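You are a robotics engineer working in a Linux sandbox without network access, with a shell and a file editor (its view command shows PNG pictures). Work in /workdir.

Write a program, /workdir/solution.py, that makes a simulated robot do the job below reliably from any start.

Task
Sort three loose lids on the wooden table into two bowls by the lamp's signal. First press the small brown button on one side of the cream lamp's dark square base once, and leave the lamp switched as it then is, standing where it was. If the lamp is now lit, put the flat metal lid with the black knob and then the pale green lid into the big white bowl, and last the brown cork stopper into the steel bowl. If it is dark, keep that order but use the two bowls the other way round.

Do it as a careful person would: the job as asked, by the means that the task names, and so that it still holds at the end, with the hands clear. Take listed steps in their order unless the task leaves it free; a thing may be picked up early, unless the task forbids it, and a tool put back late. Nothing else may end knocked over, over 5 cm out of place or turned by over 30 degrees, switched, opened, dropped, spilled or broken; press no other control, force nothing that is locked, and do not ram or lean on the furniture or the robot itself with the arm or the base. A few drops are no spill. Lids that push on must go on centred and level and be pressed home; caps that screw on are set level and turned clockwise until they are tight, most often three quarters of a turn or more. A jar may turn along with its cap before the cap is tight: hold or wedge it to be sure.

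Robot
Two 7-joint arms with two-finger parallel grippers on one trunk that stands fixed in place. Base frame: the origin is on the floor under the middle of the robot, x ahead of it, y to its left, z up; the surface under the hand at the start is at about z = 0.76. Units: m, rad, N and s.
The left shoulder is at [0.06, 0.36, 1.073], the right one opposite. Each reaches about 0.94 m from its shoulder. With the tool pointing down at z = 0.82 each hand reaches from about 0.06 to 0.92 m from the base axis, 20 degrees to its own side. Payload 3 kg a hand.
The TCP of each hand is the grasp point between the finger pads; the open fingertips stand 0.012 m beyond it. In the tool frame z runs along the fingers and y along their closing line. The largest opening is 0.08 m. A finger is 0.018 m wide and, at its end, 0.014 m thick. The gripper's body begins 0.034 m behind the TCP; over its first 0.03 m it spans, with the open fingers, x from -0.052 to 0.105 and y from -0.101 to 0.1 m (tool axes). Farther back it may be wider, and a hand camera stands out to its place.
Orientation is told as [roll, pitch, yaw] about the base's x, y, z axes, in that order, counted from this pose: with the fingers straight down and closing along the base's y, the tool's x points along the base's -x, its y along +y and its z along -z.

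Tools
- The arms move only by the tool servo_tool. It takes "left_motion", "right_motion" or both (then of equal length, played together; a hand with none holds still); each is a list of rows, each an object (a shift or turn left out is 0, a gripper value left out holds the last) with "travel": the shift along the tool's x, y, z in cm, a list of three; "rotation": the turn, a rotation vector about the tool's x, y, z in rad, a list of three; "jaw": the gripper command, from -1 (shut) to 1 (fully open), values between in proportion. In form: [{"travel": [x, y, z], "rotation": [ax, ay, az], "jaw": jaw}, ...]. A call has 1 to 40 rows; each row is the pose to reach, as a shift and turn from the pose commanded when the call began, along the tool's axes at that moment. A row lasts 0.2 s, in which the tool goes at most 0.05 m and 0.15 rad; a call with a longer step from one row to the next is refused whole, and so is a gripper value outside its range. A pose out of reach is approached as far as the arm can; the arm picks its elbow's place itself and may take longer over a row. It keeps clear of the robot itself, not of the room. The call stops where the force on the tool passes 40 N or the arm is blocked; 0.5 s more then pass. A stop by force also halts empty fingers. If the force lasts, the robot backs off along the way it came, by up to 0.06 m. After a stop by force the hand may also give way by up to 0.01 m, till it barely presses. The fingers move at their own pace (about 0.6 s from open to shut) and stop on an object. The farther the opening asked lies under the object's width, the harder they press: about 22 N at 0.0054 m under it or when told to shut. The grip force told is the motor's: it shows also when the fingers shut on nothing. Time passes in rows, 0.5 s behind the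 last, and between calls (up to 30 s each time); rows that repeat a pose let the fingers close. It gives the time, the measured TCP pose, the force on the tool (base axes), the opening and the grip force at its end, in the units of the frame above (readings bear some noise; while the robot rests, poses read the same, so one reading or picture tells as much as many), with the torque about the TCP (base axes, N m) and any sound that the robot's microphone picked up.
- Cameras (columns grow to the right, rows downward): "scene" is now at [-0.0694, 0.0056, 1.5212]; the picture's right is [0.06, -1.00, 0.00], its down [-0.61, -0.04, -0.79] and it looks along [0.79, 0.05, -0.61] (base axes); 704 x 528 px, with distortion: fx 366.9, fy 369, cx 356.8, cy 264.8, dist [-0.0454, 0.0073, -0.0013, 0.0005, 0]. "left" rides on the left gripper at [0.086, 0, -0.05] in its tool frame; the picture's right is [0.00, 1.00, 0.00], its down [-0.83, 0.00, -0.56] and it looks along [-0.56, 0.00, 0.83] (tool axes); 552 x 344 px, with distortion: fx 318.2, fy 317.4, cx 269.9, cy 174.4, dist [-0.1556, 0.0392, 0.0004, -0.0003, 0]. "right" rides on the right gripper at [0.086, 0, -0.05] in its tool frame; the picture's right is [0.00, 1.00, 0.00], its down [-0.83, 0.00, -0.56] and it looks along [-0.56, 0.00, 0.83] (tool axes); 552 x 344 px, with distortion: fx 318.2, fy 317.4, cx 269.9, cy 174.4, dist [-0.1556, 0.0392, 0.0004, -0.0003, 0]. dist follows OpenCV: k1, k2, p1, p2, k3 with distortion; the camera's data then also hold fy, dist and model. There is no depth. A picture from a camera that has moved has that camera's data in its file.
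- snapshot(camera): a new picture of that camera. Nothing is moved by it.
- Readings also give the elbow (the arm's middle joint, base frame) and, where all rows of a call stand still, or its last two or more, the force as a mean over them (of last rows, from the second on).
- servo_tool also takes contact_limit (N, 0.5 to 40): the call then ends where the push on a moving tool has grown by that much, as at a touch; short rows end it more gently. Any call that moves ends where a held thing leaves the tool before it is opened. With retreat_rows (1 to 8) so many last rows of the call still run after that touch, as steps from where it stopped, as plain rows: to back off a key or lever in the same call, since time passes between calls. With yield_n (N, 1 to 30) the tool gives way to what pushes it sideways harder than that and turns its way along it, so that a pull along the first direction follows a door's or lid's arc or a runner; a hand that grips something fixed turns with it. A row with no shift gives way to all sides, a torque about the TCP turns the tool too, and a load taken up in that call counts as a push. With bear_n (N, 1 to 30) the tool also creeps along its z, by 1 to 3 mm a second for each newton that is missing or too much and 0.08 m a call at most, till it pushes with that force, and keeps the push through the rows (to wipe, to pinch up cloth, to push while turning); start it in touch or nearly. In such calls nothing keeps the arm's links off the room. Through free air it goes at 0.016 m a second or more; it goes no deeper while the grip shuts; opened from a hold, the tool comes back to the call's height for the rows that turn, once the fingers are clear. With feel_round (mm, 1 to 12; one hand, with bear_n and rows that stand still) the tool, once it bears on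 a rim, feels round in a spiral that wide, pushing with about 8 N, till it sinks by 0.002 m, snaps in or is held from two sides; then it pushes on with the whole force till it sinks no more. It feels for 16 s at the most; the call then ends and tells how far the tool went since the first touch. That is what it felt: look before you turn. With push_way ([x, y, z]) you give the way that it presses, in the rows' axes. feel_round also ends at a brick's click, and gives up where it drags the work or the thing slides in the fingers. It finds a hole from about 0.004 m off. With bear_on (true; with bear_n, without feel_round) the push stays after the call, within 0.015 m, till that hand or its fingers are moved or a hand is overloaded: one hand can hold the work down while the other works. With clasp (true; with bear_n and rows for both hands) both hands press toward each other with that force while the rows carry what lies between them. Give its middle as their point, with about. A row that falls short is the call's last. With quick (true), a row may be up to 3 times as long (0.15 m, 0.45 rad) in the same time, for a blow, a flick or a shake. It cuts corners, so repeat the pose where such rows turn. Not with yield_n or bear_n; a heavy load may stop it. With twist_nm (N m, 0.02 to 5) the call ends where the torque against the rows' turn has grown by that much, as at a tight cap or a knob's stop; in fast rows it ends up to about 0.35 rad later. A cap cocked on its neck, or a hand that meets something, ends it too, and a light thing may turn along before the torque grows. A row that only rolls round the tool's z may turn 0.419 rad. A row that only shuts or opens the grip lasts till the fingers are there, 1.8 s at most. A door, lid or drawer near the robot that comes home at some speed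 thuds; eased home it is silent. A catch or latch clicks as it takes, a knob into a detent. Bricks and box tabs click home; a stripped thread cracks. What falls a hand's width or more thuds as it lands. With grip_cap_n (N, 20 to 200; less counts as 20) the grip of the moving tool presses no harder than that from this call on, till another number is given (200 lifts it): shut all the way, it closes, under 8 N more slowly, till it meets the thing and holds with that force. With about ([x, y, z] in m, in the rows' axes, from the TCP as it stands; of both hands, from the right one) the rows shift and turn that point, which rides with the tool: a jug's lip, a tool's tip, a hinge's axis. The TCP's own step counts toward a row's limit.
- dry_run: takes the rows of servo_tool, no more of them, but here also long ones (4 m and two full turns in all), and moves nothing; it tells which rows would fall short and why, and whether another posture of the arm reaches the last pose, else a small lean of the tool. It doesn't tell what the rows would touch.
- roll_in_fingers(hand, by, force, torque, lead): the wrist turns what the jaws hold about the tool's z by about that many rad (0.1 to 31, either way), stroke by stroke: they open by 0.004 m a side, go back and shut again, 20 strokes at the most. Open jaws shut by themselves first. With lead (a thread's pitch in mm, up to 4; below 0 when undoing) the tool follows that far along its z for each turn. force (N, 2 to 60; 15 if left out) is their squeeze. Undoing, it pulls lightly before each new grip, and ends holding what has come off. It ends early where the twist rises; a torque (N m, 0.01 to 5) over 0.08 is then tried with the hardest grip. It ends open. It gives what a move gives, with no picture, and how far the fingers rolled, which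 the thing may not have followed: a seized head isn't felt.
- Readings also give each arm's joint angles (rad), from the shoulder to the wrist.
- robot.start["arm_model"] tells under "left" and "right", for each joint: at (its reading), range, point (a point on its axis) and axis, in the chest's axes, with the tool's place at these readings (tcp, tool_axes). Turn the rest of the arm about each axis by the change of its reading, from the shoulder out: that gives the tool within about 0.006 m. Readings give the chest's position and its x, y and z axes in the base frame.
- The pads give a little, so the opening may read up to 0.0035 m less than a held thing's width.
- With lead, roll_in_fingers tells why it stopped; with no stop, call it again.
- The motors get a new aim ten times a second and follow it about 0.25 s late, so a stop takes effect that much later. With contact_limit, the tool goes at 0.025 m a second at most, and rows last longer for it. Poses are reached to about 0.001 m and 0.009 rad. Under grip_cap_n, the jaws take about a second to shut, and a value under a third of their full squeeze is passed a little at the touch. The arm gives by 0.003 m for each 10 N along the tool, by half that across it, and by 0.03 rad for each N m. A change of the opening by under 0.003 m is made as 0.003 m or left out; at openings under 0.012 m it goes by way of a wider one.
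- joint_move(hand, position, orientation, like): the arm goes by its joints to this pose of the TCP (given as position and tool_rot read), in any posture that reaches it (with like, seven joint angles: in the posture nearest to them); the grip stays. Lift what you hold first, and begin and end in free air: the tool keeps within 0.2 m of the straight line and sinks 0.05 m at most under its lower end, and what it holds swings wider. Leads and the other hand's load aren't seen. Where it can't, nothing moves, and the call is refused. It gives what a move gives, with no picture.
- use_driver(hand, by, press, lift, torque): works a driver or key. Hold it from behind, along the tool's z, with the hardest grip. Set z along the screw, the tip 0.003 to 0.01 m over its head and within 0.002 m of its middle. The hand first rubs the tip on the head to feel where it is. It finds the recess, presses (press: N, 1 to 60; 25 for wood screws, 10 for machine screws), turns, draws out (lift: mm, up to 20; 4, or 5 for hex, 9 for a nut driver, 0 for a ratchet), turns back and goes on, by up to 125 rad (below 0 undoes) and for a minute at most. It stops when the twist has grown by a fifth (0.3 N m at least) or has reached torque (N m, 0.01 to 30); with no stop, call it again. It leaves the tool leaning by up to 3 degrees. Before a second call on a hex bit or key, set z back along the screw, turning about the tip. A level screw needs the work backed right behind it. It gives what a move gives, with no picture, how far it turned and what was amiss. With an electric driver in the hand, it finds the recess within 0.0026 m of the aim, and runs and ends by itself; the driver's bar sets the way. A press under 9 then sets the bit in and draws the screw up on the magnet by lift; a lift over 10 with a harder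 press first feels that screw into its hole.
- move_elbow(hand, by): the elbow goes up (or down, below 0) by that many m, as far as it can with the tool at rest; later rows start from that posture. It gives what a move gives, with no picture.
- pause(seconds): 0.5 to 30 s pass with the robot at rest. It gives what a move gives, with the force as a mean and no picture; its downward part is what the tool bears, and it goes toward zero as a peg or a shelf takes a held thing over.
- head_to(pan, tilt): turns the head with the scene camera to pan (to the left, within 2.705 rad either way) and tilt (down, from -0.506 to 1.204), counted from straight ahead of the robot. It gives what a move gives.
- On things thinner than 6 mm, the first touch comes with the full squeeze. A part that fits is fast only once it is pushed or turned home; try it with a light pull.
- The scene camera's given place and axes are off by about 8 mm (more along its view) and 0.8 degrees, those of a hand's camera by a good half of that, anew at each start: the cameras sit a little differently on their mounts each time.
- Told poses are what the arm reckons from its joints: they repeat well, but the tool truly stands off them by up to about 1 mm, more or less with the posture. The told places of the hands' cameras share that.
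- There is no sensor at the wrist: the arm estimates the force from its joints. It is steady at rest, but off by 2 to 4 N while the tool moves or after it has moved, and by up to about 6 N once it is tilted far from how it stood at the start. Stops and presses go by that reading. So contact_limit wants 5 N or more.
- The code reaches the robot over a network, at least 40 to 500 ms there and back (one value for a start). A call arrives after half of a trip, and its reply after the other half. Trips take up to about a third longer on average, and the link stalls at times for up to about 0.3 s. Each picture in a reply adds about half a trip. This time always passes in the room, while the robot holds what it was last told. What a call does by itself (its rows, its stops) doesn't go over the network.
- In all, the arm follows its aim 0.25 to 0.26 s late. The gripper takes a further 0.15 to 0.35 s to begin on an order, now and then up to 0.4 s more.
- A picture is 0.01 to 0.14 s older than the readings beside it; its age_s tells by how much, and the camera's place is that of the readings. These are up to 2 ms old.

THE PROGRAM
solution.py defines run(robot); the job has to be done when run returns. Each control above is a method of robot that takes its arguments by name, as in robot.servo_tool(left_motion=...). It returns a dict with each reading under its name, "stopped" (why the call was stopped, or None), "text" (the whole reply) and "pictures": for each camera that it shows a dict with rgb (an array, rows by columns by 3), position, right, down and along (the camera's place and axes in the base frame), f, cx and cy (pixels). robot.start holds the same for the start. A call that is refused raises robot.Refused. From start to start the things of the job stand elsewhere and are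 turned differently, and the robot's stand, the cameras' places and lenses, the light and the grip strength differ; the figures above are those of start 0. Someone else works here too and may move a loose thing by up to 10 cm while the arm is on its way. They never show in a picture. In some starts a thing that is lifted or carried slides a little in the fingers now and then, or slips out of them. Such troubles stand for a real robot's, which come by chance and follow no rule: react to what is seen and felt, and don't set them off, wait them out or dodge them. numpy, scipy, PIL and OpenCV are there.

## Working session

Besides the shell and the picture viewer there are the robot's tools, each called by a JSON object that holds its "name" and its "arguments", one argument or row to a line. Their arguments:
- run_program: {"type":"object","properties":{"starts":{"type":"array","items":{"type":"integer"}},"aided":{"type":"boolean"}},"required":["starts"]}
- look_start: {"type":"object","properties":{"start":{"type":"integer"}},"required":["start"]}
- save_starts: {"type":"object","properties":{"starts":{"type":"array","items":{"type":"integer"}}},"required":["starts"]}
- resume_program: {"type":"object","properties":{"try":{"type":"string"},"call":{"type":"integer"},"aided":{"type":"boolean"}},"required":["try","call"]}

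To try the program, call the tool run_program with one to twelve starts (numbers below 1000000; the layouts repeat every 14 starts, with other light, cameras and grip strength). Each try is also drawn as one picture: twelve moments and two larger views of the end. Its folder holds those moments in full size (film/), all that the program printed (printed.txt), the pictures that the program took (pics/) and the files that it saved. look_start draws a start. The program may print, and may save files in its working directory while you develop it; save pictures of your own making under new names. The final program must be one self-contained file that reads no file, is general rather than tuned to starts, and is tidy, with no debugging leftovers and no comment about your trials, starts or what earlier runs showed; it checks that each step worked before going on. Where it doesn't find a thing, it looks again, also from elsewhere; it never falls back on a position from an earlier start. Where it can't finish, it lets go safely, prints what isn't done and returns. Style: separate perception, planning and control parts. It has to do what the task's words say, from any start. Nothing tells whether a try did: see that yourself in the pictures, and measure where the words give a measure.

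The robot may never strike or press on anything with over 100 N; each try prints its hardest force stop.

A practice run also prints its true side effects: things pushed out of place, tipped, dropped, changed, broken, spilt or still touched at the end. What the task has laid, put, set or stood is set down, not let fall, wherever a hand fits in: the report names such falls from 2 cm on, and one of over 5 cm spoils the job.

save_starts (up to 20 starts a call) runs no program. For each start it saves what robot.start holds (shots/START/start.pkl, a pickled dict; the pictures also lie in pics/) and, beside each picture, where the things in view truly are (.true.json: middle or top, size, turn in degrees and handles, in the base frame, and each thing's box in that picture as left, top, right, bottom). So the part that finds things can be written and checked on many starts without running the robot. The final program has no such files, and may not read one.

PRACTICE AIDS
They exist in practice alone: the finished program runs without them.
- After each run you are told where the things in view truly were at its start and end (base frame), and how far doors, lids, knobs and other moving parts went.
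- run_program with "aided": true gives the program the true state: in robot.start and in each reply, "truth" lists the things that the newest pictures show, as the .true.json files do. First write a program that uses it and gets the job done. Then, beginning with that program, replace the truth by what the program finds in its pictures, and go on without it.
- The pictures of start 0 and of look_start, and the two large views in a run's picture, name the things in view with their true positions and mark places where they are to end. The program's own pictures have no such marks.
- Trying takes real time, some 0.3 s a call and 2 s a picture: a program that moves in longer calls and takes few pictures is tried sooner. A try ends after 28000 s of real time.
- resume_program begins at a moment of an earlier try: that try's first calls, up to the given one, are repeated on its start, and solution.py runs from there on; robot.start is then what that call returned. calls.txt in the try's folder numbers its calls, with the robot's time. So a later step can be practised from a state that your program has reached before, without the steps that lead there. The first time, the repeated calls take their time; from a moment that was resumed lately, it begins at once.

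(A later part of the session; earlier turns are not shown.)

```bash
cd /workdir/dev && ls && cat build.sh && wc -l p*.py && cat p1.py p2.py
```

```text
aided.py
base.py
build.sh
cam.py
data.py
drops.sh
ed.py
exp1.py
exp2.py
exp_dark.py
exp_drop.py
fitgeo.py
mont.py
p1.py
p2.py
p2b.py
p3.py
p4.py
rep.sh
t1.py
t10.py
t11.py
t12.py
t2.py
t3.py
t4.py
t5.py
t6.py
t7.py
t8.py
t9.py
tail.py
truecal.pkl
util.py
util2.py
v1
#!/bin/bash
cd /workdir/dev; cat p1.py p2.py p2b.py p3.py p4.py "$@" > ../solution.py; python3 -m py_compile ../solution.py && wc -l ../solution.py; rm -rf ../__pycache__
  205 p1.py
  325 p2.py
   82 p2b.py
  388 p3.py
  504 p4.py
 1504 total
"""Press the lamp's button, read the lamp, and sort three lids into two bowls.

The file has four parts: models (what the things and the hand look like),
perception (finding them in pictures), planning (choosing hand poses) and
control (moving the robot and checking each step). Units are m, rad and N.
"""
import contextlib
import itertools
from dataclasses import dataclass, field, replace
from functools import cached_property

import cv2
import numpy as np
from scipy.optimize import minimize
from scipy.spatial.transform import Rotation

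# ======================================================================
# Models
# ======================================================================

TABLE = 0.76
WORK_AREA = ((0.42, 1.02), (-0.80, 0.60))      # x and y ranges that the arms cover
UP = np.array([0.0, 0.0, 1.0])
NO_SHIFT = np.zeros((1, 3))
FINGERS_DOWN = np.diag([-1.0, 1.0, -1.0])
SIDE = {"right": -1, "left": 1}
FULL_OPENING = 0.08
UPRIGHT = 0.95      # cosine of the tilt up to which a lid counts as level


@dataclass(frozen=True)
class Shape:
    """A round thing, told by its circular edges and its colour."""

    name: str
    height: float
    rings: tuple            # (radius, height) of each edge: the widest, then the knob or floor
    tint: tuple             # ranges of lightness, warmth and greenness, relative to the table
    least_match: float = 0.7
    dark_knob: bool = False
    knob_width: float = 0.0
    knob_grip: float = 0.0  # height to which the fingertips go beside the knob
    foot_width: float = 0.0
    rests: tuple = ()       # tilts at which a toppled lid lies or leans
    floor: float = 0.0      # height of the inner bottom of a bowl

    @property
    def radius(self):
        return self.rings[0][0]

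    @property
    def profile(self):
        return self.rings + ((self.foot_width / 2, 0.0), (self.knob_width / 2, self.height))


METAL_LID = Shape("metal lid", 0.018, ((0.0348, 0.0018), (0.0065, 0.0145)),
                  ((-0.9, 1.2), (-0.4, 0.7), (-0.05, 0.045)),
                  dark_knob=True, knob_width=0.013, knob_grip=0.0095, foot_width=0.0696,
                  rests=(1.12, 2.60))
GREEN_LID = Shape("green lid", 0.035, ((0.039, 0.007), (0.009, 0.027)),
                  ((0.05, 1.2), (-0.4, 0.5), (0.035, 0.16)),
                  knob_width=0.017, knob_grip=0.0195, foot_width=0.062, rests=(1.27, 2.44))
CORK = Shape("cork stopper", 0.050,
             ((0.0295, 0.028), (0.014, 0.048), (0.030, 0.0205), (0.012, 0.032),
              (0.019, 0.020), (0.018, 0.0)),
             ((-1.0, 0.5), (0.75, 1.6), (-0.05, 0.06)),
             least_match=0.52, knob_width=0.026, knob_grip=0.036, foot_width=0.037,
             rests=(1.01, 2.25))
WHITE_BOWL = Shape("white bowl", 0.071, ((0.090, 0.0675), (0.0395, 0.0055)),
                   ((0.15, 1.3), (-0.4, 0.5), (-0.06, 0.06)), floor=0.004)
STEEL_BOWL = Shape("steel bowl", 0.051, ((0.061, 0.049), (0.037, 0.001)),
                   ((-1.2, 1.0), (-0.4, 0.32), (-0.05, 0.09)), floor=0.004)
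SHADE = Shape("lamp", 0.255, ((0.0715, 0.255), (0.0715, 0.0605)),
              ((0.2, 1.5), (-0.3, 0.6), (-0.06, 0.10)), least_match=0.55)
LIDS = (METAL_LID, GREEN_LID, CORK)
BOWLS = (WHITE_BOWL, STEEL_BOWL)

BASE_HALF, BASE_HEIGHT, BASE_ROUNDING = 0.075, 0.044, 0.0024
BUTTON_HALF, BUTTON_PROUD = 0.007, 0.005


def level(heading):
    """The level unit vector with this heading."""
    return np.array([np.cos(heading), np.sin(heading), 0.0])


def heading_of(vector):
    return np.arctan2(vector[1], vector[0])


def wrapped(angle, around=0.0):
    return (angle - around + np.pi) % (2 * np.pi) - np.pi + around


def flat_distance(a, b):
    return np.linalg.norm((np.asarray(a) - b)[..., :2], axis=-1)


def on_table(point):
    return np.append(point[:2], TABLE)


def lattice(*ranges):
    return np.stack(np.meshgrid(*ranges, indexing="ij"), -1).reshape(-1, len(ranges))


def span(reach, step):
    count = int(round(reach / step))
    return np.arange(-count, count + 1) * step


def spokes(axis, count):
    """Unit vectors spread evenly around an axis."""
    first = np.cross(axis, UP) if abs(axis[2]) < 0.999 else np.cross(axis, level(0))
    first /= np.linalg.norm(first)
    angles = np.linspace(0, 2 * np.pi, count, endpoint=False)[:, None]
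    return np.cos(angles) * first + np.sin(angles) * np.cross(axis, first)


@dataclass
class Thing:
    """A shape at its place: the middle of its foot and the way its top points."""

    shape: Shape
    foot: np.ndarray
    axis: np.ndarray = field(default_factory=UP.copy)
    score: float = 0.0

    def on_axis(self, height):
        return self.foot + height * self.axis

    def ring(self, radius, height, count=24):
        return self.on_axis(height) + radius * spokes(self.axis, count)

    @property
    def middle(self):
        return self.on_axis(self.shape.rings[0][1])

    @property
    def hull(self):
        return np.vstack([self.ring(*ring) for ring in self.shape.profile])

    @property
    def bottom(self):
        """The point under the middle at the height on which the thing rests."""
        lowest = min(height * self.axis[2] - radius * np.hypot(*self.axis[:2])
                     for radius, height in self.shape.profile)
        return np.append(self.middle[:2], self.foot[2] + lowest)

    def holds(self, other):
        return (flat_distance(other.middle, self.foot) < self.shape.radius - 0.02
                and other.middle[2] < self.foot[2] + self.shape.height + 0.01)


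def laid(shape, bottom, axis):
    """The shape with its top along the axis, resting on the point bottom."""
    return Thing(shape, bottom - Thing(shape, np.zeros(3), axis).bottom, axis)


@dataclass
class Base:
    """The lamp's square base: the middle of its foot and the heading of one side."""

    foot: np.ndarray
    heading: float

    @property
    def normals(self):
        return [level(self.heading + k * np.pi / 2) for k in range(4)]

    def side_middle(self, normal):
        return self.foot + BASE_HALF * normal + BASE_HEIGHT / 2 * UP


@dataclass
class Pose:
    """A tool pose: turned by yaw about the vertical, then leaned by a level vector."""

    at: np.ndarray
    yaw: float = 0.0
    lean: np.ndarray = field(default_factory=lambda: np.zeros(3))

    @cached_property
    def axes(self):
        turn = Rotation.from_rotvec(np.cross(self.lean, UP)) * Rotation.from_rotvec(self.yaw * UP)
        return turn.as_matrix() @ FINGERS_DOWN

    def shifted(self, shift):
        return replace(self, at=self.at + shift)

    def at_height(self, height):
        return self.shifted(UP * (TABLE + height - self.at[2]))

    def turn_to(self, other):
        return np.hypot(other.yaw - self.yaw, np.linalg.norm(other.lean - self.lean))

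    def toward(self, other, part):
        return Pose(self.at + part * (other.at - self.at),
                    self.yaw + part * (other.yaw - self.yaw),
                    self.lean + part * (other.lean - self.lean))

    def place(self, tool_points):
        return self.at + np.asarray(tool_points) @ self.axes.T


# ======================================================================
# Perception
# ======================================================================

def sample(image, u, v):
    """Image values at the pixels (u, v); zero outside the image."""
    values = cv2.remap(image, np.float32(np.atleast_2d(u)), np.float32(np.atleast_2d(v)),
                       cv2.INTER_LINEAR)
    return values.reshape(np.shape(u) + image.shape[2:])


def climb(score, start, steps):
    """The nearest peak of score, and its height."""
    start, steps = np.asarray(start, float), np.asarray(steps, float)
    simplex = np.vstack([np.zeros(len(start)), np.eye(len(start))])
    peak = minimize(lambda x: -score(start + x * steps), simplex[0], method="Nelder-Mead",
                    options={"initial_simplex": simplex, "xatol": 0.05, "fatol": 1e-3})
    return start + peak.x * steps, -peak.fun


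class View:
    """A picture without lens distortion, with its camera's pose.

    mount corrects the told pose by a shift in the camera's axes and a roll;
    blockers are clouds of points, in the told camera's axes, that hide the scene.
    """

    MARGIN = 50

    def __init__(self, picture, mount=(0.0, 0.0, 0.0, 0.0), blockers=()):
        self.told_axes = np.column_stack([picture[key] for key in ("right", "down", "along")])
        self.told_position = np.asarray(picture["position"], float)
        self.remount(mount)
        self.focal = float(picture["f"])
        self.centre = (float(picture["cx"]) + self.MARGIN, float(picture["cy"]) + self.MARGIN)
        lens = np.array([[self.focal, 0, picture["cx"]],
                         [0, picture.get("fy", self.focal), picture["cy"]], [0, 0, 1]])
        ideal = np.array([[self.focal, 0, self.centre[0]],
                          [0, self.focal, self.centre[1]], [0, 0, 1]])
        rows, columns = np.shape(picture["rgb"])[:2]
        u, v = cv2.initUndistortRectifyMap(
            lens, np.asarray(picture.get("dist", np.zeros(5)), float), None, ideal,
            (columns + 2 * self.MARGIN, rows + 2 * self.MARGIN), cv2.CV_32FC1)
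        logs = cv2.remap(np.log(np.float32(picture["rgb"]) + 8), u, v, cv2.INTER_LINEAR,
                         borderMode=cv2.BORDER_REPLICATE)
        red, green, blue = cv2.split(logs)
        # The channels are lightness, warmth and greenness.
        self.image = cv2.merge([(red + 2 * green + blue) / 4, red - blue,
                                green - (red + blue) / 2])
        hidden = np.uint8((u < 1) | (v < 1) | (u > columns - 2) | (v > rows - 2))
        for cloud in blockers:
            pixels = np.int32(self.project(self.told_position + cloud @ self.told_axes.T))
            cv2.fillConvexPoly(hidden, cv2.convexHull(pixels.T.copy()), 1)
        self.clear = np.float32(1 - cv2.dilate(hidden, np.ones((5, 5), np.uint8)))
        self._cache = {}

    def remount(self, mount):
        self.position = self.told_position + self.told_axes @ mount[:3]
        self.axes = self.told_axes @ Rotation.from_rotvec(mount[3] * UP).as_matrix()

    def project(self, points):
        x, y, z = np.moveaxis((points - self.position) @ self.axes, -1, 0)
        z = np.maximum(z, 1e-3)
        return self.focal * x / z + self.centre[0], self.focal * y / z + self.centre[1]

    def sees(self, points):
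        return sample(self.clear, *self.project(points)) > 0.5

    def pixel_size(self, point):
        return np.linalg.norm(point - self.position) / self.focal

    def smooth(self, blur):
        if ("smooth", blur) not in self._cache:
            self._cache["smooth", blur] = cv2.GaussianBlur(self.image, (0, 0), blur)
        return self._cache["smooth", blur]

    def lightness(self, points):
        return sample(self.smooth(1.0), *self.project(points))[..., 0]

    @cached_property
    def tinted(self):
        """The picture in colours by which the table's wood is (0, 1, 0) and grey is (any, 0, 0)."""
        pixels = self.smooth(2.0)[self.clear > 0][::7]
        warm = (pixels[:, 1] > 0.4) & (abs(pixels[:, 2]) < 0.25)
        wood = np.median(pixels[warm] if warm.any() else pixels, axis=0)
        lightness, warmth, greenness = cv2.split(self.smooth(1.0))
        warmth = warmth / max(wood[1], 0.4)
        return cv2.merge([lightness - wood[0], warmth, greenness - warmth * wood[2]])

    def tints(self, points):
        return sample(self.tinted, *self.project(points))

    def edges(self, blur):
        """The direction of edges as (cos, sin) of twice its angle, nearly free of contrast."""
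        blur = 2 ** (round(2 * np.log2(np.clip(blur, 1.0, 8.0))) / 2)
        if ("edges", blur) not in self._cache:
            down, right = np.gradient(self.smooth(blur) * np.float32([1, 0.7, 1]), axis=(0, 1))
            energy = (right ** 2 + down ** 2).sum(2)
            norm = 0.6 * energy + 0.4 * cv2.GaussianBlur(energy, (0, 0), 2.5 * blur)
            norm += np.float32(0.010 / blur) ** 2
            self._cache["edges", blur] = self.clear[..., None] * cv2.merge([
                (down ** 2 - right ** 2).sum(2) / norm, -2 * (right * down).sum(2) / norm,
                self.clear])
        return self._cache["edges", blur]

    def edge_support(self, origins, points, tangents, blur, curved=False):
        """For an outline put at each origin: its share that lies on edges, and that is in view.

        A curved outline gains nothing from edges that all run one way, like the wood's grain.
        """
        near = np.float32((np.atleast_2d(origins) - self.position) @ self.axes)
        points, tangents = np.float32(points @ self.axes), np.float32(tangents @ self.axes)
        depth = np.maximum(near[:, 2:] + points[:, 2], 1e-3)
        x, y = (near[:, :1] + points[:, 0]) / depth, (near[:, 1:2] + points[:, 1]) / depth
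        dx, dy = tangents[:, 0] - x * tangents[:, 2], tangents[:, 1] - y * tangents[:, 2]
        found = sample(self.edges(blur), self.focal * x + self.centre[0],
                       self.focal * y + self.centre[1])
        in_view = found[..., 2].mean(1)
        wanted = np.array([dx * dx - dy * dy, 2 * dx * dy]) * (found[..., 2]
                                                               / (dx * dx + dy * dy + 1e-6))
        found = np.moveaxis(found[..., :2], -1, 0)
        support = (wanted * found).mean(2).sum(0)
        if curved:
            main_way = wanted.mean(2) / np.maximum(in_view, 0.01)
            support -= (main_way * found.mean(2)).sum(0)
            support /= np.maximum(1 - (main_way ** 2).sum(0), 0.7)
        return support, in_view

    def step_up(self, dark, bright, most):
        """The mean rise of lightness from the dark points to the bright ones."""
        rise = self.lightness(bright) - self.lightness(dark)
        return (np.tanh(rise / most) * (self.sees(dark) & self.sees(bright))).mean(-1)


class HandCamera:
    """A hand's camera, whose true place on its mount is measured by the finger pads."""

    def __init__(self, picture, pose):
        view = View(picture)
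        self.axes = pose.axes.T @ view.told_axes
        self.position = pose.axes.T @ (view.told_position - pose.at)
        self.mount = np.zeros(4)

    def calibrate(self, pictures, opening):
        """Fit the dark pads' outline in pictures with different backgrounds."""
        points, outward = [], []
        for side, part in itertools.product((-1, 1), np.linspace(0.1, 0.9, 9)):
            inner = side * opening / 2
            points += [(0.009, inner + side * 0.0088, -0.003 + 0.014 * part),
                       (0.009 - 0.012 * part, inner + side * 0.0077, -0.004),
                       (0.009, inner + side * 0.008 * part, 0.011)]
            outward += [(0, side, 0), (0, side, 0), (0, 0, 1.4)]
        points = (np.array(points) - self.position) @ self.axes
        outward = np.array(outward) @ self.axes
        views = [View(picture) for picture in pictures]

        def contrast(outline, width):
            return np.mean([view.step_up(*(view.position + (outline + way * outward) @ view.axes.T
                                           for way in (-width, width)), 1.0)
                            for view in views], axis=0)

        def fine(mount):
            return contrast(Rotation.from_rotvec(-mount[3] * UP).apply(points - mount[:3]), 0.0004)

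        shifts = lattice(span(0.016, 0.001), span(0.016, 0.001), span(0.028, 0.002))
        scores = np.concatenate([contrast(points - some[:, None], 0.001)
                                 for some in np.array_split(shifts, 8)])
        peaks = [climb(fine, np.append(shifts[k], 0), (0.0007, 0.0007, 0.0015, 0.008))
                 for k in np.argsort(-scores)[:5]]
        mount, score = max(peaks, key=lambda peak: peak[1])
        if score > 0.2:
            self.mount = mount
        return score > 0.2

    def view(self, picture, opening, held=None):
        """The picture less the fingers and what they hold (points in the tool's axes)."""
        blockers = [] if held is None else [(held - self.position) @ self.axes]
        for side in (-1, 1):
            for profile in (((0.0, 0.012), (0.015, 0.012), (0.0, -0.005), (0.015, -0.005)),
                            ((0.006, -0.004), (0.015, -0.003), (0.013, -0.03), (0.03, -0.03))):
                corners = [(x, side * (opening / 2 + y), z)
                           for y, z in profile for x in (-0.01, 0.01)]
                blockers.append((np.array(corners) - self.position) @ self.axes)
        return View(picture, self.mount, blockers)


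# ---------------------------------------------------------------- round things

SLIDE, TURN, FLOAT = 2, 3, 5    # freedom of a fit: along the table; also in heading; every way


def outline(thing, eye):
    """The edges of a thing that show from the eye: points from its foot, and tangents."""
    shape, axis = thing.shape, thing.axis
    eye = eye - thing.foot
    points, tangents = [], []
    for index, (radius, height) in enumerate(shape.rings):
        count = 48 if index == 0 else 10 if shape.floor else int(10 + 24 * radius / shape.radius)
        around = spokes(axis, count)
        ring = height * axis + radius * around
        shown = np.ones(count, bool)
        for other_radius, other_height in shape.rings:
            part = (other_height - height) / (eye @ axis - height + 1e-9)
            if part > 0:
                crossing = ring + part * (eye - ring) - other_height * axis
                through = np.linalg.norm(crossing, axis=1) < other_radius
                shown &= through if shape.floor else ~through
                if abs(other_radius - radius) < 0.003:
                    shown &= ((eye - ring) * around).sum(1) > 0
        points.append(ring[shown])
        tangents.append(np.cross(axis, around)[shown])
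    if shape is SHADE:
        for side in (-1, 1):
            flank = shape.radius * level(heading_of(eye) + side * np.pi / 2)
            points.append(flank + np.linspace(shape.rings[1][1], shape.height, 20)[:, None] * UP)
            tangents.append(np.tile(UP, (20, 1)))
    return np.vstack(points), np.vstack(tangents)


def edge_match(views, thing, shifts, coarseness):
    """How well the thing, moved by each shift, lies on the pictures' edges (at best about 1)."""
    support, in_view = np.zeros((2, len(shifts)))
    for view in views:
        blur = coarseness * thing.shape.radius / view.pixel_size(thing.middle)
        share, seen = view.edge_support(thing.foot + shifts, *outline(thing, view.position), blur,
                                        curved=True)
        support += share
        in_view += seen
    return support / np.maximum(in_view, 0.7 if len(views) == 1 else 1.0)


def colour_fits(views, thing):
    """Whether the thing's broad face and its knob show in their right colours."""
    shape = thing.shape
    parts = (0.3, 0.55, 0.7, 0.85) if shape.floor else (0.55, 0.7, 0.85)
    face = np.vstack([thing.ring(shape.radius * part, shape.rings[0][1]) for part in parts])
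    knob = thing.ring(0.003, shape.rings[1][1] - 0.002, 6)
    face, knob = (np.vstack([view.tints(points)[view.sees(points)] for view in views])
                  for points in (face, knob))
    if len(face) < 30 or (shape in LIDS and not len(knob)):
        return False
    # Shiny things mirror the wood in part, so their cooler parts tell their warmth.
    tint = [np.percentile(channel, rank) for channel, rank in zip(face.T, (50, 25, 80))]
    if not all(low < value < high for value, (low, high) in zip(tint, shape.tint)):
        return False
    if shape not in LIDS or thing.axis[2] < 0.2:
        return True
    if shape.dark_knob:
        return np.percentile(knob[:, 0], 25) < tint[0] - 0.6
    return np.median(knob[:, 0]) > tint[0] - 0.5


def sharpened(views, thing, freedom=SLIDE):
    """The thing moved to where it fits best."""
    across = spokes(thing.axis, 4)[:2]

    def moved(x):
        forward, left, *tilt, rise = np.pad(x, (0, FLOAT - freedom))
        axis = thing.axis + tilt @ across
        return laid(thing.shape, thing.bottom + (forward, left, rise), axis / np.linalg.norm(axis))

    steps = np.array([0.002, 0.002, 0.12, 0.12, 0.002][:freedom])
    best = 0 * steps
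    for coarseness, size in ((0.05, 1.0), (0.02, 0.4)):
        best, score = climb(lambda x: edge_match(views, moved(x), NO_SHIFT, coarseness)[0],
                            best, size * steps)
    return replace(moved(best), score=score)


def candidates(views, guesses, reach, count, freedom=SLIDE):
    """The best few distinct fits within reach (along x and y) of the guesses."""
    step = guesses[0].shape.radius / 11
    shifts = lattice(span(reach, step), span(reach, step), [0.0])
    peaks = []
    for guess in guesses:
        useful = [view for view in views if view.sees(guess.middle + shifts).any()]
        scores = edge_match(useful, guess, shifts, 0.05)
        for _ in range(2):
            best = np.argmax(scores)
            peaks.append(replace(guess, foot=guess.foot + shifts[best], score=scores[best]))
            scores[flat_distance(shifts, shifts[best]) < 4 * step] = -1
    distinct = []
    for peak in sorted(peaks, key=lambda peak: -peak.score):
        if len(distinct) < count and all(flat_distance(peak.middle, other.middle) > 3 * step
                                         or peak.axis @ other.axis < 0.85 for other in distinct):
            distinct.append(peak)
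    return [sharpened(views, peak, freedom) for peak in distinct]


def best_fit(views, guesses, reach, count=8, freedom=SLIDE):
    """The best fit near the guesses that has the right edges and colours, or None."""
    fits = [fit for fit in candidates(views, guesses, reach, count, freedom)
            if fit.score > fit.shape.least_match and colour_fits(views, fit)]
    return max(fits, key=lambda fit: fit.score, default=None)


def tracked(view, thing, reach):
    """The thing measured anew if it is still within reach of its place, else None."""
    fit = max(candidates([view], [thing], reach, 2), key=lambda fit: fit.score)
    near = flat_distance(fit.foot, thing.foot) < 1.2 * reach
    return fit if near and fit.score > 0.9 * thing.shape.least_match else None


def find_standing(views, shape):
    """A shape that stands anywhere in the work area, or None."""
    tiles = lattice(*(np.arange(low + 0.1, high, 0.2) for low, high in WORK_AREA), [TABLE])
    return best_fit(views, [Thing(shape, foot) for foot in tiles], 0.1)


def find_in_bowl(views, shape, bowl):
    """A lid that lies in the bowl, perhaps askew or on another lid, or None."""
    guesses = [Thing(shape, bowl.on_axis(bowl.shape.floor + rise), axis)
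               for rise in (0.0, 0.018) for axis in (UP, *(0.92 * UP + 0.39 * spokes(UP, 4)))]
    lid = best_fit(views, guesses, bowl.shape.radius - shape.radius, 8, FLOAT)
    return lid if lid and bowl.holds(lid) else None


def find_fallen(views, shape, around):
    """A lid that lies near a place, any way up, or None. It takes two views to tell."""
    axes = [np.cos(tilt) * UP + np.sin(tilt) * side
            for tilt in shape.rests for side in spokes(UP, 24)]
    guesses = [laid(shape, on_table(around), axis) for axis in (UP, -UP, *axes)]
    fits = [best_fit(views, guesses[:2], 0.2), best_fit(views, guesses[2:], 0.2, 24, TURN)]
    return max(filter(None, fits), key=lambda fit: fit.score, default=None)
```

```bash
cd /workdir/dev && cat p2b.py p3.py
```

```text
# ---------------------------------------------------------------- the lamp

def frame_edges(middle, normal, half_width, half_height, counts):
    """Points and tangents along the sides of an upright rectangle."""
    along = np.cross(UP, normal)
    points, tangents = [], []
    for way, length, offset, count in ((along, half_width, UP * half_height, counts[0]),
                                       (UP, half_height, along * half_width, counts[1])):
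        for side in (-1, 1):
            steps = np.linspace(-0.85, 0.85, count)[:, None]
            points.append(middle + side * offset + steps * length * way)
            tangents.append(np.tile(way, (count, 1)))
    return np.vstack(points), np.vstack(tangents)


def base_match(view, base, shifts, blur_size):
    """How well the base, moved by each shift, lies on the picture's edges."""
    eye = view.position - base.foot
    points, tangents = [], []
    for normal in base.normals:
        middle = base.side_middle(normal) - base.foot - BASE_ROUNDING * normal
        edge, ways = frame_edges(middle, normal, BASE_HALF - 0.4 * BASE_ROUNDING,
                                 BASE_HEIGHT / 2, (16, 12))
        before_shade = (edge[:, 2] > 0.99 * BASE_HEIGHT) & (edge[:, :2] @ eye[:2] > 0)
        shown = (eye @ normal > BASE_HALF) | before_shade
        points.append(edge[shown])
        tangents.append(ways[shown])
    return view.edge_support(base.foot + shifts, np.vstack(points), np.vstack(tangents),
                             blur_size / view.pixel_size(base.foot))[0]


def find_base(view, around, reach):
    """The lamp's base within reach of a place, or None."""
    shifts = lattice(span(reach, 0.004), span(reach, 0.004), [0.0])
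    headings = np.radians(np.arange(0, 90, 3))
    scores = np.array([base_match(view, Base(around, heading), shifts, 0.003)
                       for heading in headings])
    turn, shift = np.unravel_index(np.argmax(scores), scores.shape)
    best = np.append(around + shifts[shift], headings[turn])
    for blur_size in (0.002, 0.0005):
        best, score = climb(
            lambda x, size=blur_size: base_match(view, Base(x[:3], x[3]), NO_SHIFT, size)[0],
            best, (0.0015, 0.0015, 0.0015, 0.02))
    return Base(on_table(best), best[3]) if score > 0.55 else None


def find_button(view, base, normal):
    """The middle of the button's face on this side of the base, or None."""
    spots = lattice(span(BASE_HALF - 0.012, 0.0005), span(BASE_HEIGHT / 2 - 0.012, 0.0005))
    spots = base.side_middle(normal) + BUTTON_PROUD * normal + spots @ [np.cross(UP, normal), UP]
    points, tangents = frame_edges(np.zeros(3), normal, BUTTON_HALF, BUTTON_HALF, (7, 7))
    sides = np.array([view.edge_support(spots, *side, 1.0)[0]
                      for side in zip(np.split(points, 4), np.split(tangents, 4))])
    scores = (sides.mean(0) + sides.min(0)) / 2
    best = np.argmax(scores)
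    rival = scores[np.linalg.norm(spots - spots[best], axis=1) > BUTTON_HALF].max()
    return spots[best] if scores[best] > max(0.3, 1.25 * rival) else None


def is_lit(view, shade):
    """A lit shade's wall shows lighter than its top, which lets no light through."""
    front = heading_of(view.position - shade.foot)
    wall = np.array([shade.on_axis(height) + SHADE.radius * level(front + turn)
                     for height in (0.10, 0.15, 0.20) for turn in (-0.7, 0.0, 0.7)])
    top = shade.ring(SHADE.radius / 2, SHADE.height)
    return bool(np.median(view.lightness(wall)) - np.median(view.lightness(top)) > 0.05)


# ---------------------------------------------------------------- the rest of the table

def open_ground(view, things):
    """A mask of where the picture shows bare wood or one of the given things."""
    lightness, warmth, greenness = cv2.split(view.tinted)
    contrast = cv2.morphologyEx(lightness, cv2.MORPH_GRADIENT, np.ones((3, 3)))
    mask = np.uint8((abs(warmth - 1.3) < 0.7) & (abs(greenness + 0.02) < 0.09) & (contrast < 0.22))
    for thing in things:
        if view.sees(thing.hull).any():
            corners = cv2.convexHull(np.int32(view.project(thing.hull)).T.copy())
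            cv2.fillConvexPoly(mask, corners, 1)
            cv2.polylines(mask, [corners], True, 1, 14)
    return cv2.erode(mask * view.clear, cv2.getStructuringElement(cv2.MORPH_ELLIPSE, (17, 17)))


# ======================================================================
# Planning
# ======================================================================

TRAVEL_HEIGHT = 0.33        # the whole hand passes over the lamp
CLEAR_HEIGHT = 0.24         # below this the hand goes straight up and down
CLUTTER_HEIGHT = 0.11       # things without a model are taken to be this tall
EASY_REACH, FULL_REACH = 0.700, 0.716      # from shoulder to wrist
UPPER_ARM, LOWER_ARM = 0.327, 0.393
LEANS = np.radians([0, 8, 16, -8, -16, -24, -30, -36, -42, -48])     # below 0: camera uppermost
TIPS = (0.0, 0.1, 0.2, 0.3)     # how far a lid may be tipped as it is set down, for more reach
MOST_FALL = 0.035
PLAY_BEFORE, PLAY_AFTER = 0.022, 0.014     # how much wider than a grip the fingers open


def box(low, high, step):
    return lattice(*(np.linspace(a, b, int(np.ceil((b - a) / step)) + 1)
                     for a, b in zip(low, high)))


CAMERA_PLACE = np.array([0.086, 0.0, -0.05])
HAND_BODY = np.vstack([
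    box((-0.020, -0.100, -0.034), (0.020, 0.100, -0.034), 0.008),
    box((-0.028, -0.100, -0.110), (0.028, 0.100, -0.060), 0.030),
    box((-0.052, -0.017, -0.045), (-0.020, 0.017, -0.045), 0.008),
    box((-0.040, -0.040, -0.240), (0.040, 0.040, -0.120), 0.040),
    [(x, y, z) for y in (-0.013, 0.0, 0.013)
     for x, z in ((0.076, -0.056), (0.086, -0.049), (0.096, -0.042), (0.104, -0.053),
                  (0.113, -0.065))]])
FOREARM = box((-0.05, -0.09, -0.05), (0.22, 0.09, -0.05), 0.045)


def finger_points(opening):
    finger = box((-0.009, opening / 2, -0.012), (0.009, opening / 2 + 0.015, 0.012), 0.012)
    return np.vstack([finger, finger * (1, -1, 1)])


@dataclass
class Scene:
    """What is known of the table: the things of the job, and pictures of its open ground."""

    things: dict = field(default_factory=dict)
    base: Base = None
    ground: list = field(default_factory=list)

    def gaps(self, points, leave_out=()):
        """Each point's distance from the nearest known thing."""
        gaps = [gaps_to(thing, points) for shape, thing in self.things.items()
                if shape not in leave_out]
        if self.base:
            beyond = np.maximum((points - self.base.foot) @ np.transpose(self.base.normals)
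                                - BASE_HALF, 0)
            above = np.maximum(points[..., 2] - TABLE - BASE_HEIGHT, 0)
            gaps.append(np.hypot(np.linalg.norm(beyond, axis=-1), above))
        return np.min(gaps, axis=0)

    def seen_open(self, points):
        """Whether some picture shows open ground at or behind each point."""
        return np.any([sample(mask, *view.project(points)) > 0.5 for view, mask in self.ground], 0)

    @cached_property
    def table_front(self):
        spots = table_spots(0.02)
        return spots[self.seen_open(spots), 0].min(initial=WORK_AREA[0][1])

    def doubt(self, points):
        """How many of the points might lie in some unknown thing."""
        low = (points[:, 2] < TABLE + CLUTTER_HEIGHT) & (points[:, 0] > self.table_front)
        return np.count_nonzero(low & ~self.seen_open(points))

    def contents(self, bowl):
        return [shape for shape in LIDS if bowl.holds(self.things[shape])]

    def seat_in(self, bowl, shape):
        """Where a lid's foot comes to rest in a bowl, on top of what is in it."""
        below = [other.height for other in self.contents(bowl) if other is not shape]
        return bowl.on_axis(bowl.shape.floor + min(below, default=0.0))


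def table_spots(step):
    return lattice(*(np.arange(low, high, step) for low, high in WORK_AREA), [TABLE])


def gaps_to(thing, points):
    """Each point's distance from a thing, taken as an upright cylinder, hollow for a bowl."""
    shape, hull = thing.shape, thing.hull
    out = flat_distance(points, thing.middle)
    beside = out - flat_distance(hull, thing.middle).max()
    if shape.floor:
        inner = np.interp(points[..., 2] - TABLE, (0, shape.height),
                          (shape.rings[1][0], shape.radius - 0.008))
        beside = np.maximum(beside, inner - out)
    return np.hypot(np.maximum(beside, 0), np.maximum(points[..., 2] - hull[:, 2].max(), 0))


# ---------------------------------------------------------------- reach

def shoulder(hand):
    return np.array([0.06, 0.36 * SIDE[hand], 1.073])


def bearing(hand, point):
    return heading_of(point - shoulder(hand))


def nearest_hand(point):
    return "left" if point[1] > 0 else "right"


def wrist(hand, pose):
    fingers = pose.axes[:, 2]
    flange = pose.at - 0.207 * fingers
    inward = np.cross(fingers, np.cross(shoulder(hand) - flange, fingers))
    return flange + 0.088 * inward / np.linalg.norm(inward)


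def stretch(hand, pose):
    return np.linalg.norm(wrist(hand, pose) - shoulder(hand))


def wrist_bend(hand, pose):
    """How far the hand is bent down from the forearm; a straight wrist tends to flip over."""
    length = stretch(hand, pose)
    at_wrist = (length ** 2 + LOWER_ARM ** 2 - UPPER_ARM ** 2) / (2 * length * LOWER_ARM)
    droop = np.arcsin((shoulder(hand) - wrist(hand, pose))[2] / length)
    droop += np.arccos(min(at_wrist, 1.0)) + 0.21
    return np.pi / 2 - droop - pose.lean @ level(bearing(hand, pose.at))


def within_reach(hand, pose):
    """High poses are free to move, so they never stretch the arm fully."""
    high = pose.at[2] > TABLE + CLEAR_HEIGHT + 0.01
    return stretch(hand, pose) < (EASY_REACH if high else FULL_REACH)


def arm_points(hand, pose):
    """Points on the hand's body and on the underside of the forearm at its lowest."""
    inward = -level(bearing(hand, pose.at))
    axes = np.array([inward, np.cross(UP, inward), UP])
    return np.vstack([pose.place(HAND_BODY), wrist(hand, pose) + FOREARM @ axes])


def drawn_in(hand, pose):
    """The pose, moved toward the shoulder as far as it has to be."""
    for step in np.arange(0, 1, 0.005):
        nearer = pose.shifted(-step * level(bearing(hand, pose.at)))
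        if within_reach(hand, nearer):
            break
    return nearer


def wrist_yaw(hand, point, yaw):
    """The yaw, give or take whole turns, that is nearest to the middle of the wrist's range."""
    return wrapped(yaw, bearing(hand, point) - 0.78 * SIDE[hand])


def strain(hand, pose):
    """How awkward a working pose is for the arm; infinite where it can't come down to it."""
    outward = bearing(hand, pose.at)
    spin, lean = pose.yaw - outward, np.linalg.norm(pose.lean)
    askew = lean - pose.lean @ level(outward)
    if (abs(spin + 0.78 * SIDE[hand]) > 2.65 or askew > 0.3 or not within_reach(hand, pose)
            or not within_reach(hand, pose.at_height(CLEAR_HEIGHT))
            or pose.place(HAND_BODY)[:, 2].min() < TABLE + 0.015):
        return np.inf
    return (0.5 * (lean + askew) + 0.05 * abs(spin) + 15 * max(0.0, 0.2 - wrist_bend(hand, pose))
            + 30 * max(0.0, stretch(hand, pose) - EASY_REACH))


def crowding(scene, points, leave_out):
    """A cost for coming near other things; infinite for touching a known one."""
    gap = scene.gaps(points, leave_out).min()
    if gap < 0.006:
        return np.inf
    return 50 * max(0.0, 0.025 - gap) + 0.15 * np.log1p(scene.doubt(points))


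def cheapest(options):
    """The (cost, plan) of least finite cost, else (inf, None)."""
    return min([(np.inf, None), *options], key=lambda option: option[0])


# ---------------------------------------------------------------- looking

def rest_pose(hand):
    return Pose(np.array([0.30, 0.62 * SIDE[hand], TABLE + TRAVEL_HEIGHT + 0.01]))


def overlook(hand, point, back=0.08, turn=0.0):
    """A high pose from which the hand's camera has the point in view."""
    yaw = bearing(hand, point) - turn * SIDE[hand]
    return drawn_in(hand, Pose(point - back * level(yaw), yaw).at_height(TRAVEL_HEIGHT))


def survey_rounds():
    """Rows of (hand, pose) that show the work area, each row from other places."""
    for x, ys in ((0.62, (-0.52, -0.28, -0.04, 0.18)), (0.74, (0.40, 0.10, -0.20, -0.55)),
                  (0.48, (-0.65, -0.35, 0.05, 0.35))):
        points = [np.array([x, y, TABLE + TRAVEL_HEIGHT]) for y in ys]
        yield [(nearest_hand(point), Pose(point)) for point in points]


def side_look(base, normal):
    """A pose from which the hand's camera faces one side of the lamp's base."""
    return Pose(base.side_middle(normal) + 0.115 * normal + 0.10 * UP,
                heading_of(-normal), -0.45 * normal)


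def short_of(release):
    """A pose from which the held lid does not hide the bowl that lies under the release pose."""
    camera_side = -level(release.yaw)
    return release.shifted(-0.12 * max(0.0, release.lean @ camera_side) * camera_side)


def in_sight(scene, pose, lid):
    """Whether the hand's camera sees the lid's face, with no known thing in between."""
    eye = pose.place(CAMERA_PLACE)
    if abs((eye - lid.middle) @ lid.axis) < 0.25 * np.linalg.norm(eye - lid.middle):
        return False
    rim = lid.ring(0.5 * lid.shape.radius, lid.shape.rings[0][1], 6)
    rays = eye + np.linspace(0, 1, 16)[:, None, None] * (rim - eye)
    return scene.gaps(rays, (lid.shape,)).min() > 0


# ---------------------------------------------------------------- pressing

@dataclass
class Press:
    """The pose in which one finger's corner just touches the button, and the way out."""

    touch: Pose
    normal: np.ndarray

    def off(self, out, up=0.0):
        return self.touch.shifted(out * self.normal + up * UP)


def plan_press(scene, hand, button, normal):
    """The roomiest way to put a fingertip on the button, or None.

    The hand is swung so that its other finger and its body stay off the lamp.
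    """
    options = []
    for finger, swing, lean in itertools.product((-1, 1), (0.17, 0.26, 0.35), (0.54, 0.58)):
        yaw = heading_of(-normal) - finger * swing
        pose = Pose(button, yaw, lean * level(yaw))
        press = Press(pose.shifted(button - pose.place((-0.009, 0.053 * finger, 0.012))), normal)
        if within_reach(hand, press.off(-0.01)):
            swept = np.vstack([arm_points(hand, press.off(out)) for out in (-0.002, 0.05)])
            options.append((crowding(scene, swept, ()) + swing, press))
    return cheapest(options)[1]


# ---------------------------------------------------------------- moving lids

@dataclass
class Grasp:
    """How a hand takes a lid as it lies."""

    hand: str
    lid: Thing
    pose: Pose
    width: float

    def opening(self, play):
        return min(self.width + play, FULL_OPENING)

    @property
    def in_hand(self):
        """The lid's hull in the tool's axes."""
        return (self.lid.hull - self.pose.at) @ self.pose.axes

    def over(self, seat, yaw, tip):
        """The hand's pose at this yaw, tipped outward, with the lid resting on the seat."""
        lean = Rotation.from_rotvec((yaw - self.pose.yaw) * UP).apply(self.pose.lean)
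        pose = Pose(seat, yaw, lean + tip * level(bearing(self.hand, seat)))
        turn = pose.axes @ self.pose.axes.T
        lid = Thing(self.lid.shape, turn @ (self.lid.foot - self.pose.at), turn @ self.lid.axis)
        return pose.shifted(-lid.bottom)


def all_yaws(hand, point):
    return wrist_yaw(hand, point, bearing(hand, point) + np.radians(np.arange(0, 360, 12)))


def handle(lid):
    """Where the fingertips go, and the width there: at the knob, or at a toppled lid's upper end."""
    shape = lid.shape
    if lid.axis[2] > UPRIGHT:
        return lid.on_axis(shape.knob_grip), shape.knob_width
    if lid.axis[2] > 0:
        return lid.on_axis(shape.height - 0.003) - 0.006 * UP, shape.knob_width
    return lid.on_axis(0.003) - 0.005 * UP, shape.foot_width


def plan_grasp(scene, hand, lid, lean):
    """The cheapest grasp of the lid with this hand and lean, as (cost, grasp)."""
    tips, width = handle(lid)
    at = tips + (0.012 * np.cos(lean) + 0.009 * abs(np.sin(lean))) * UP
    yaws = all_yaws(hand, at)
    if abs(lid.axis[2]) <= UPRIGHT:
        yaws = wrist_yaw(hand, at, heading_of(lid.axis) + np.array([0, np.pi]))
    options = []
    for yaw in yaws:
        grasp = Grasp(hand, lid, Pose(at, yaw, lean * level(yaw)), width)
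        cost = strain(hand, grasp.pose)
        if np.isfinite(cost):
            fingers = grasp.pose.place(finger_points(grasp.opening(PLAY_BEFORE)))
            cost += crowding(scene, np.vstack([arm_points(hand, grasp.pose), fingers]), (lid.shape,))
            cost += 0.6 * (not in_sight(scene, grasp.pose.shifted(0.02 * UP), lid))
            options.append((cost, grasp))
    return cheapest(options)


def plan_release(scene, grasp, seat, bowl=None):
    """The cheapest pose in which to let go of the lid on a seat, as (cost, pose).

    In a bowl the hand goes as deep as its body, which is wider than the rim, allows.
    """
    options = []
    falls = np.arange(0, MOST_FALL, 0.001)
    leave_out = (grasp.lid.shape, bowl and bowl.shape)
    whole_hand = np.vstack([HAND_BODY, finger_points(grasp.opening(PLAY_AFTER))])
    for yaw, tip in itertools.product(all_yaws(grasp.hand, seat), TIPS):
        pose = grasp.over(seat, yaw, tip)
        cost = strain(grasp.hand, pose) + 0.05 * abs(yaw - grasp.pose.yaw) + 8 * tip
        if np.isfinite(cost) and bowl:
            gaps = gaps_to(bowl, pose.place(whole_hand) + falls[:, None, None] * UP).min(1)
            fall = min(falls[gaps > 0.0025], default=MOST_FALL)
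            pose = pose.shifted(fall * UP)
            cost += 150 * fall if fall < MOST_FALL else np.inf
        if np.isfinite(cost):
            options.append((cost + crowding(scene, arm_points(grasp.hand, pose), leave_out), pose))
    return cheapest(options)


def plan_move(scene, lid, seat, bowl=None):
    """The grasp with which one hand best brings the lid to the seat, or None."""
    options = []
    for hand, lean in itertools.product(SIDE, LEANS):
        cost, grasp = plan_grasp(scene, hand, lid, lean)
        if grasp:
            options.append((cost + plan_release(scene, grasp, seat, bowl)[0], grasp))
    return cheapest(options)[1]


def free_spots(scene, shape, near):
    """Places on the bare table with room for a lid and a hand, the nearest first."""
    spots = table_spots(0.04)
    spots = spots[scene.gaps(spots, (shape,)) > shape.radius + 0.03]
    patch = np.vstack([radius * spokes(UP, 12) for radius in (0.02, 0.055)])
    return [spot for spot in spots[np.argsort(flat_distance(spots, near))]
            if scene.seen_open(spot + patch).all()]


def plan_transfer(scene, lid, bowl):
    """A grasp, and a place to hand the lid over at if no hand reaches both it and the bowl."""
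    seat = scene.seat_in(bowl, lid.shape)
    grasp = plan_move(scene, lid, seat, bowl)
    if grasp:
        return grasp, None
    between_arms = np.array([WORK_AREA[0][0], (lid.foot[1] + seat[1]) / 4, TABLE])
    for spot in free_spots(scene, lid.shape, between_arms)[:16:2]:
        grasp = plan_move(scene, lid, spot)
        if grasp and plan_move(scene, Thing(lid.shape, spot), seat, bowl):
            return grasp, spot
    return None, None


def plan_carry(scene, grasp, start, end):
    """Poses that take the held lid from above start to above end, clear of what is between."""
    count = int(max(flat_distance(start.at, end.at) / 0.025, start.turn_to(end) / 0.12)) + 2
    poses = [start.toward(end, part).at_height(grasp.pose.at[2] - grasp.lid.bottom[2])
             for part in np.linspace(0, 1, count)]

    def least_lift(pose):
        lid, body = pose.place(grasp.in_hand), arm_points(grasp.hand, pose)
        for lift in np.arange(0.03, TRAVEL_HEIGHT - 0.05, 0.01):
            if (scene.gaps(lid + lift * UP, (grasp.lid.shape,)).min() > 0.012
                    and scene.gaps(body + lift * UP, (grasp.lid.shape,)).min() > 0.005
                    and not scene.doubt(np.vstack([lid, body]) + lift * UP)):
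                break
        return lift + 0.015

    lifts = [max(least_lift(pose), start.at[2] - pose.at[2]) for pose in poses]
    return [pose.shifted(max(lifts[:k + 2]) * UP) for k, pose in enumerate(poses)]
```

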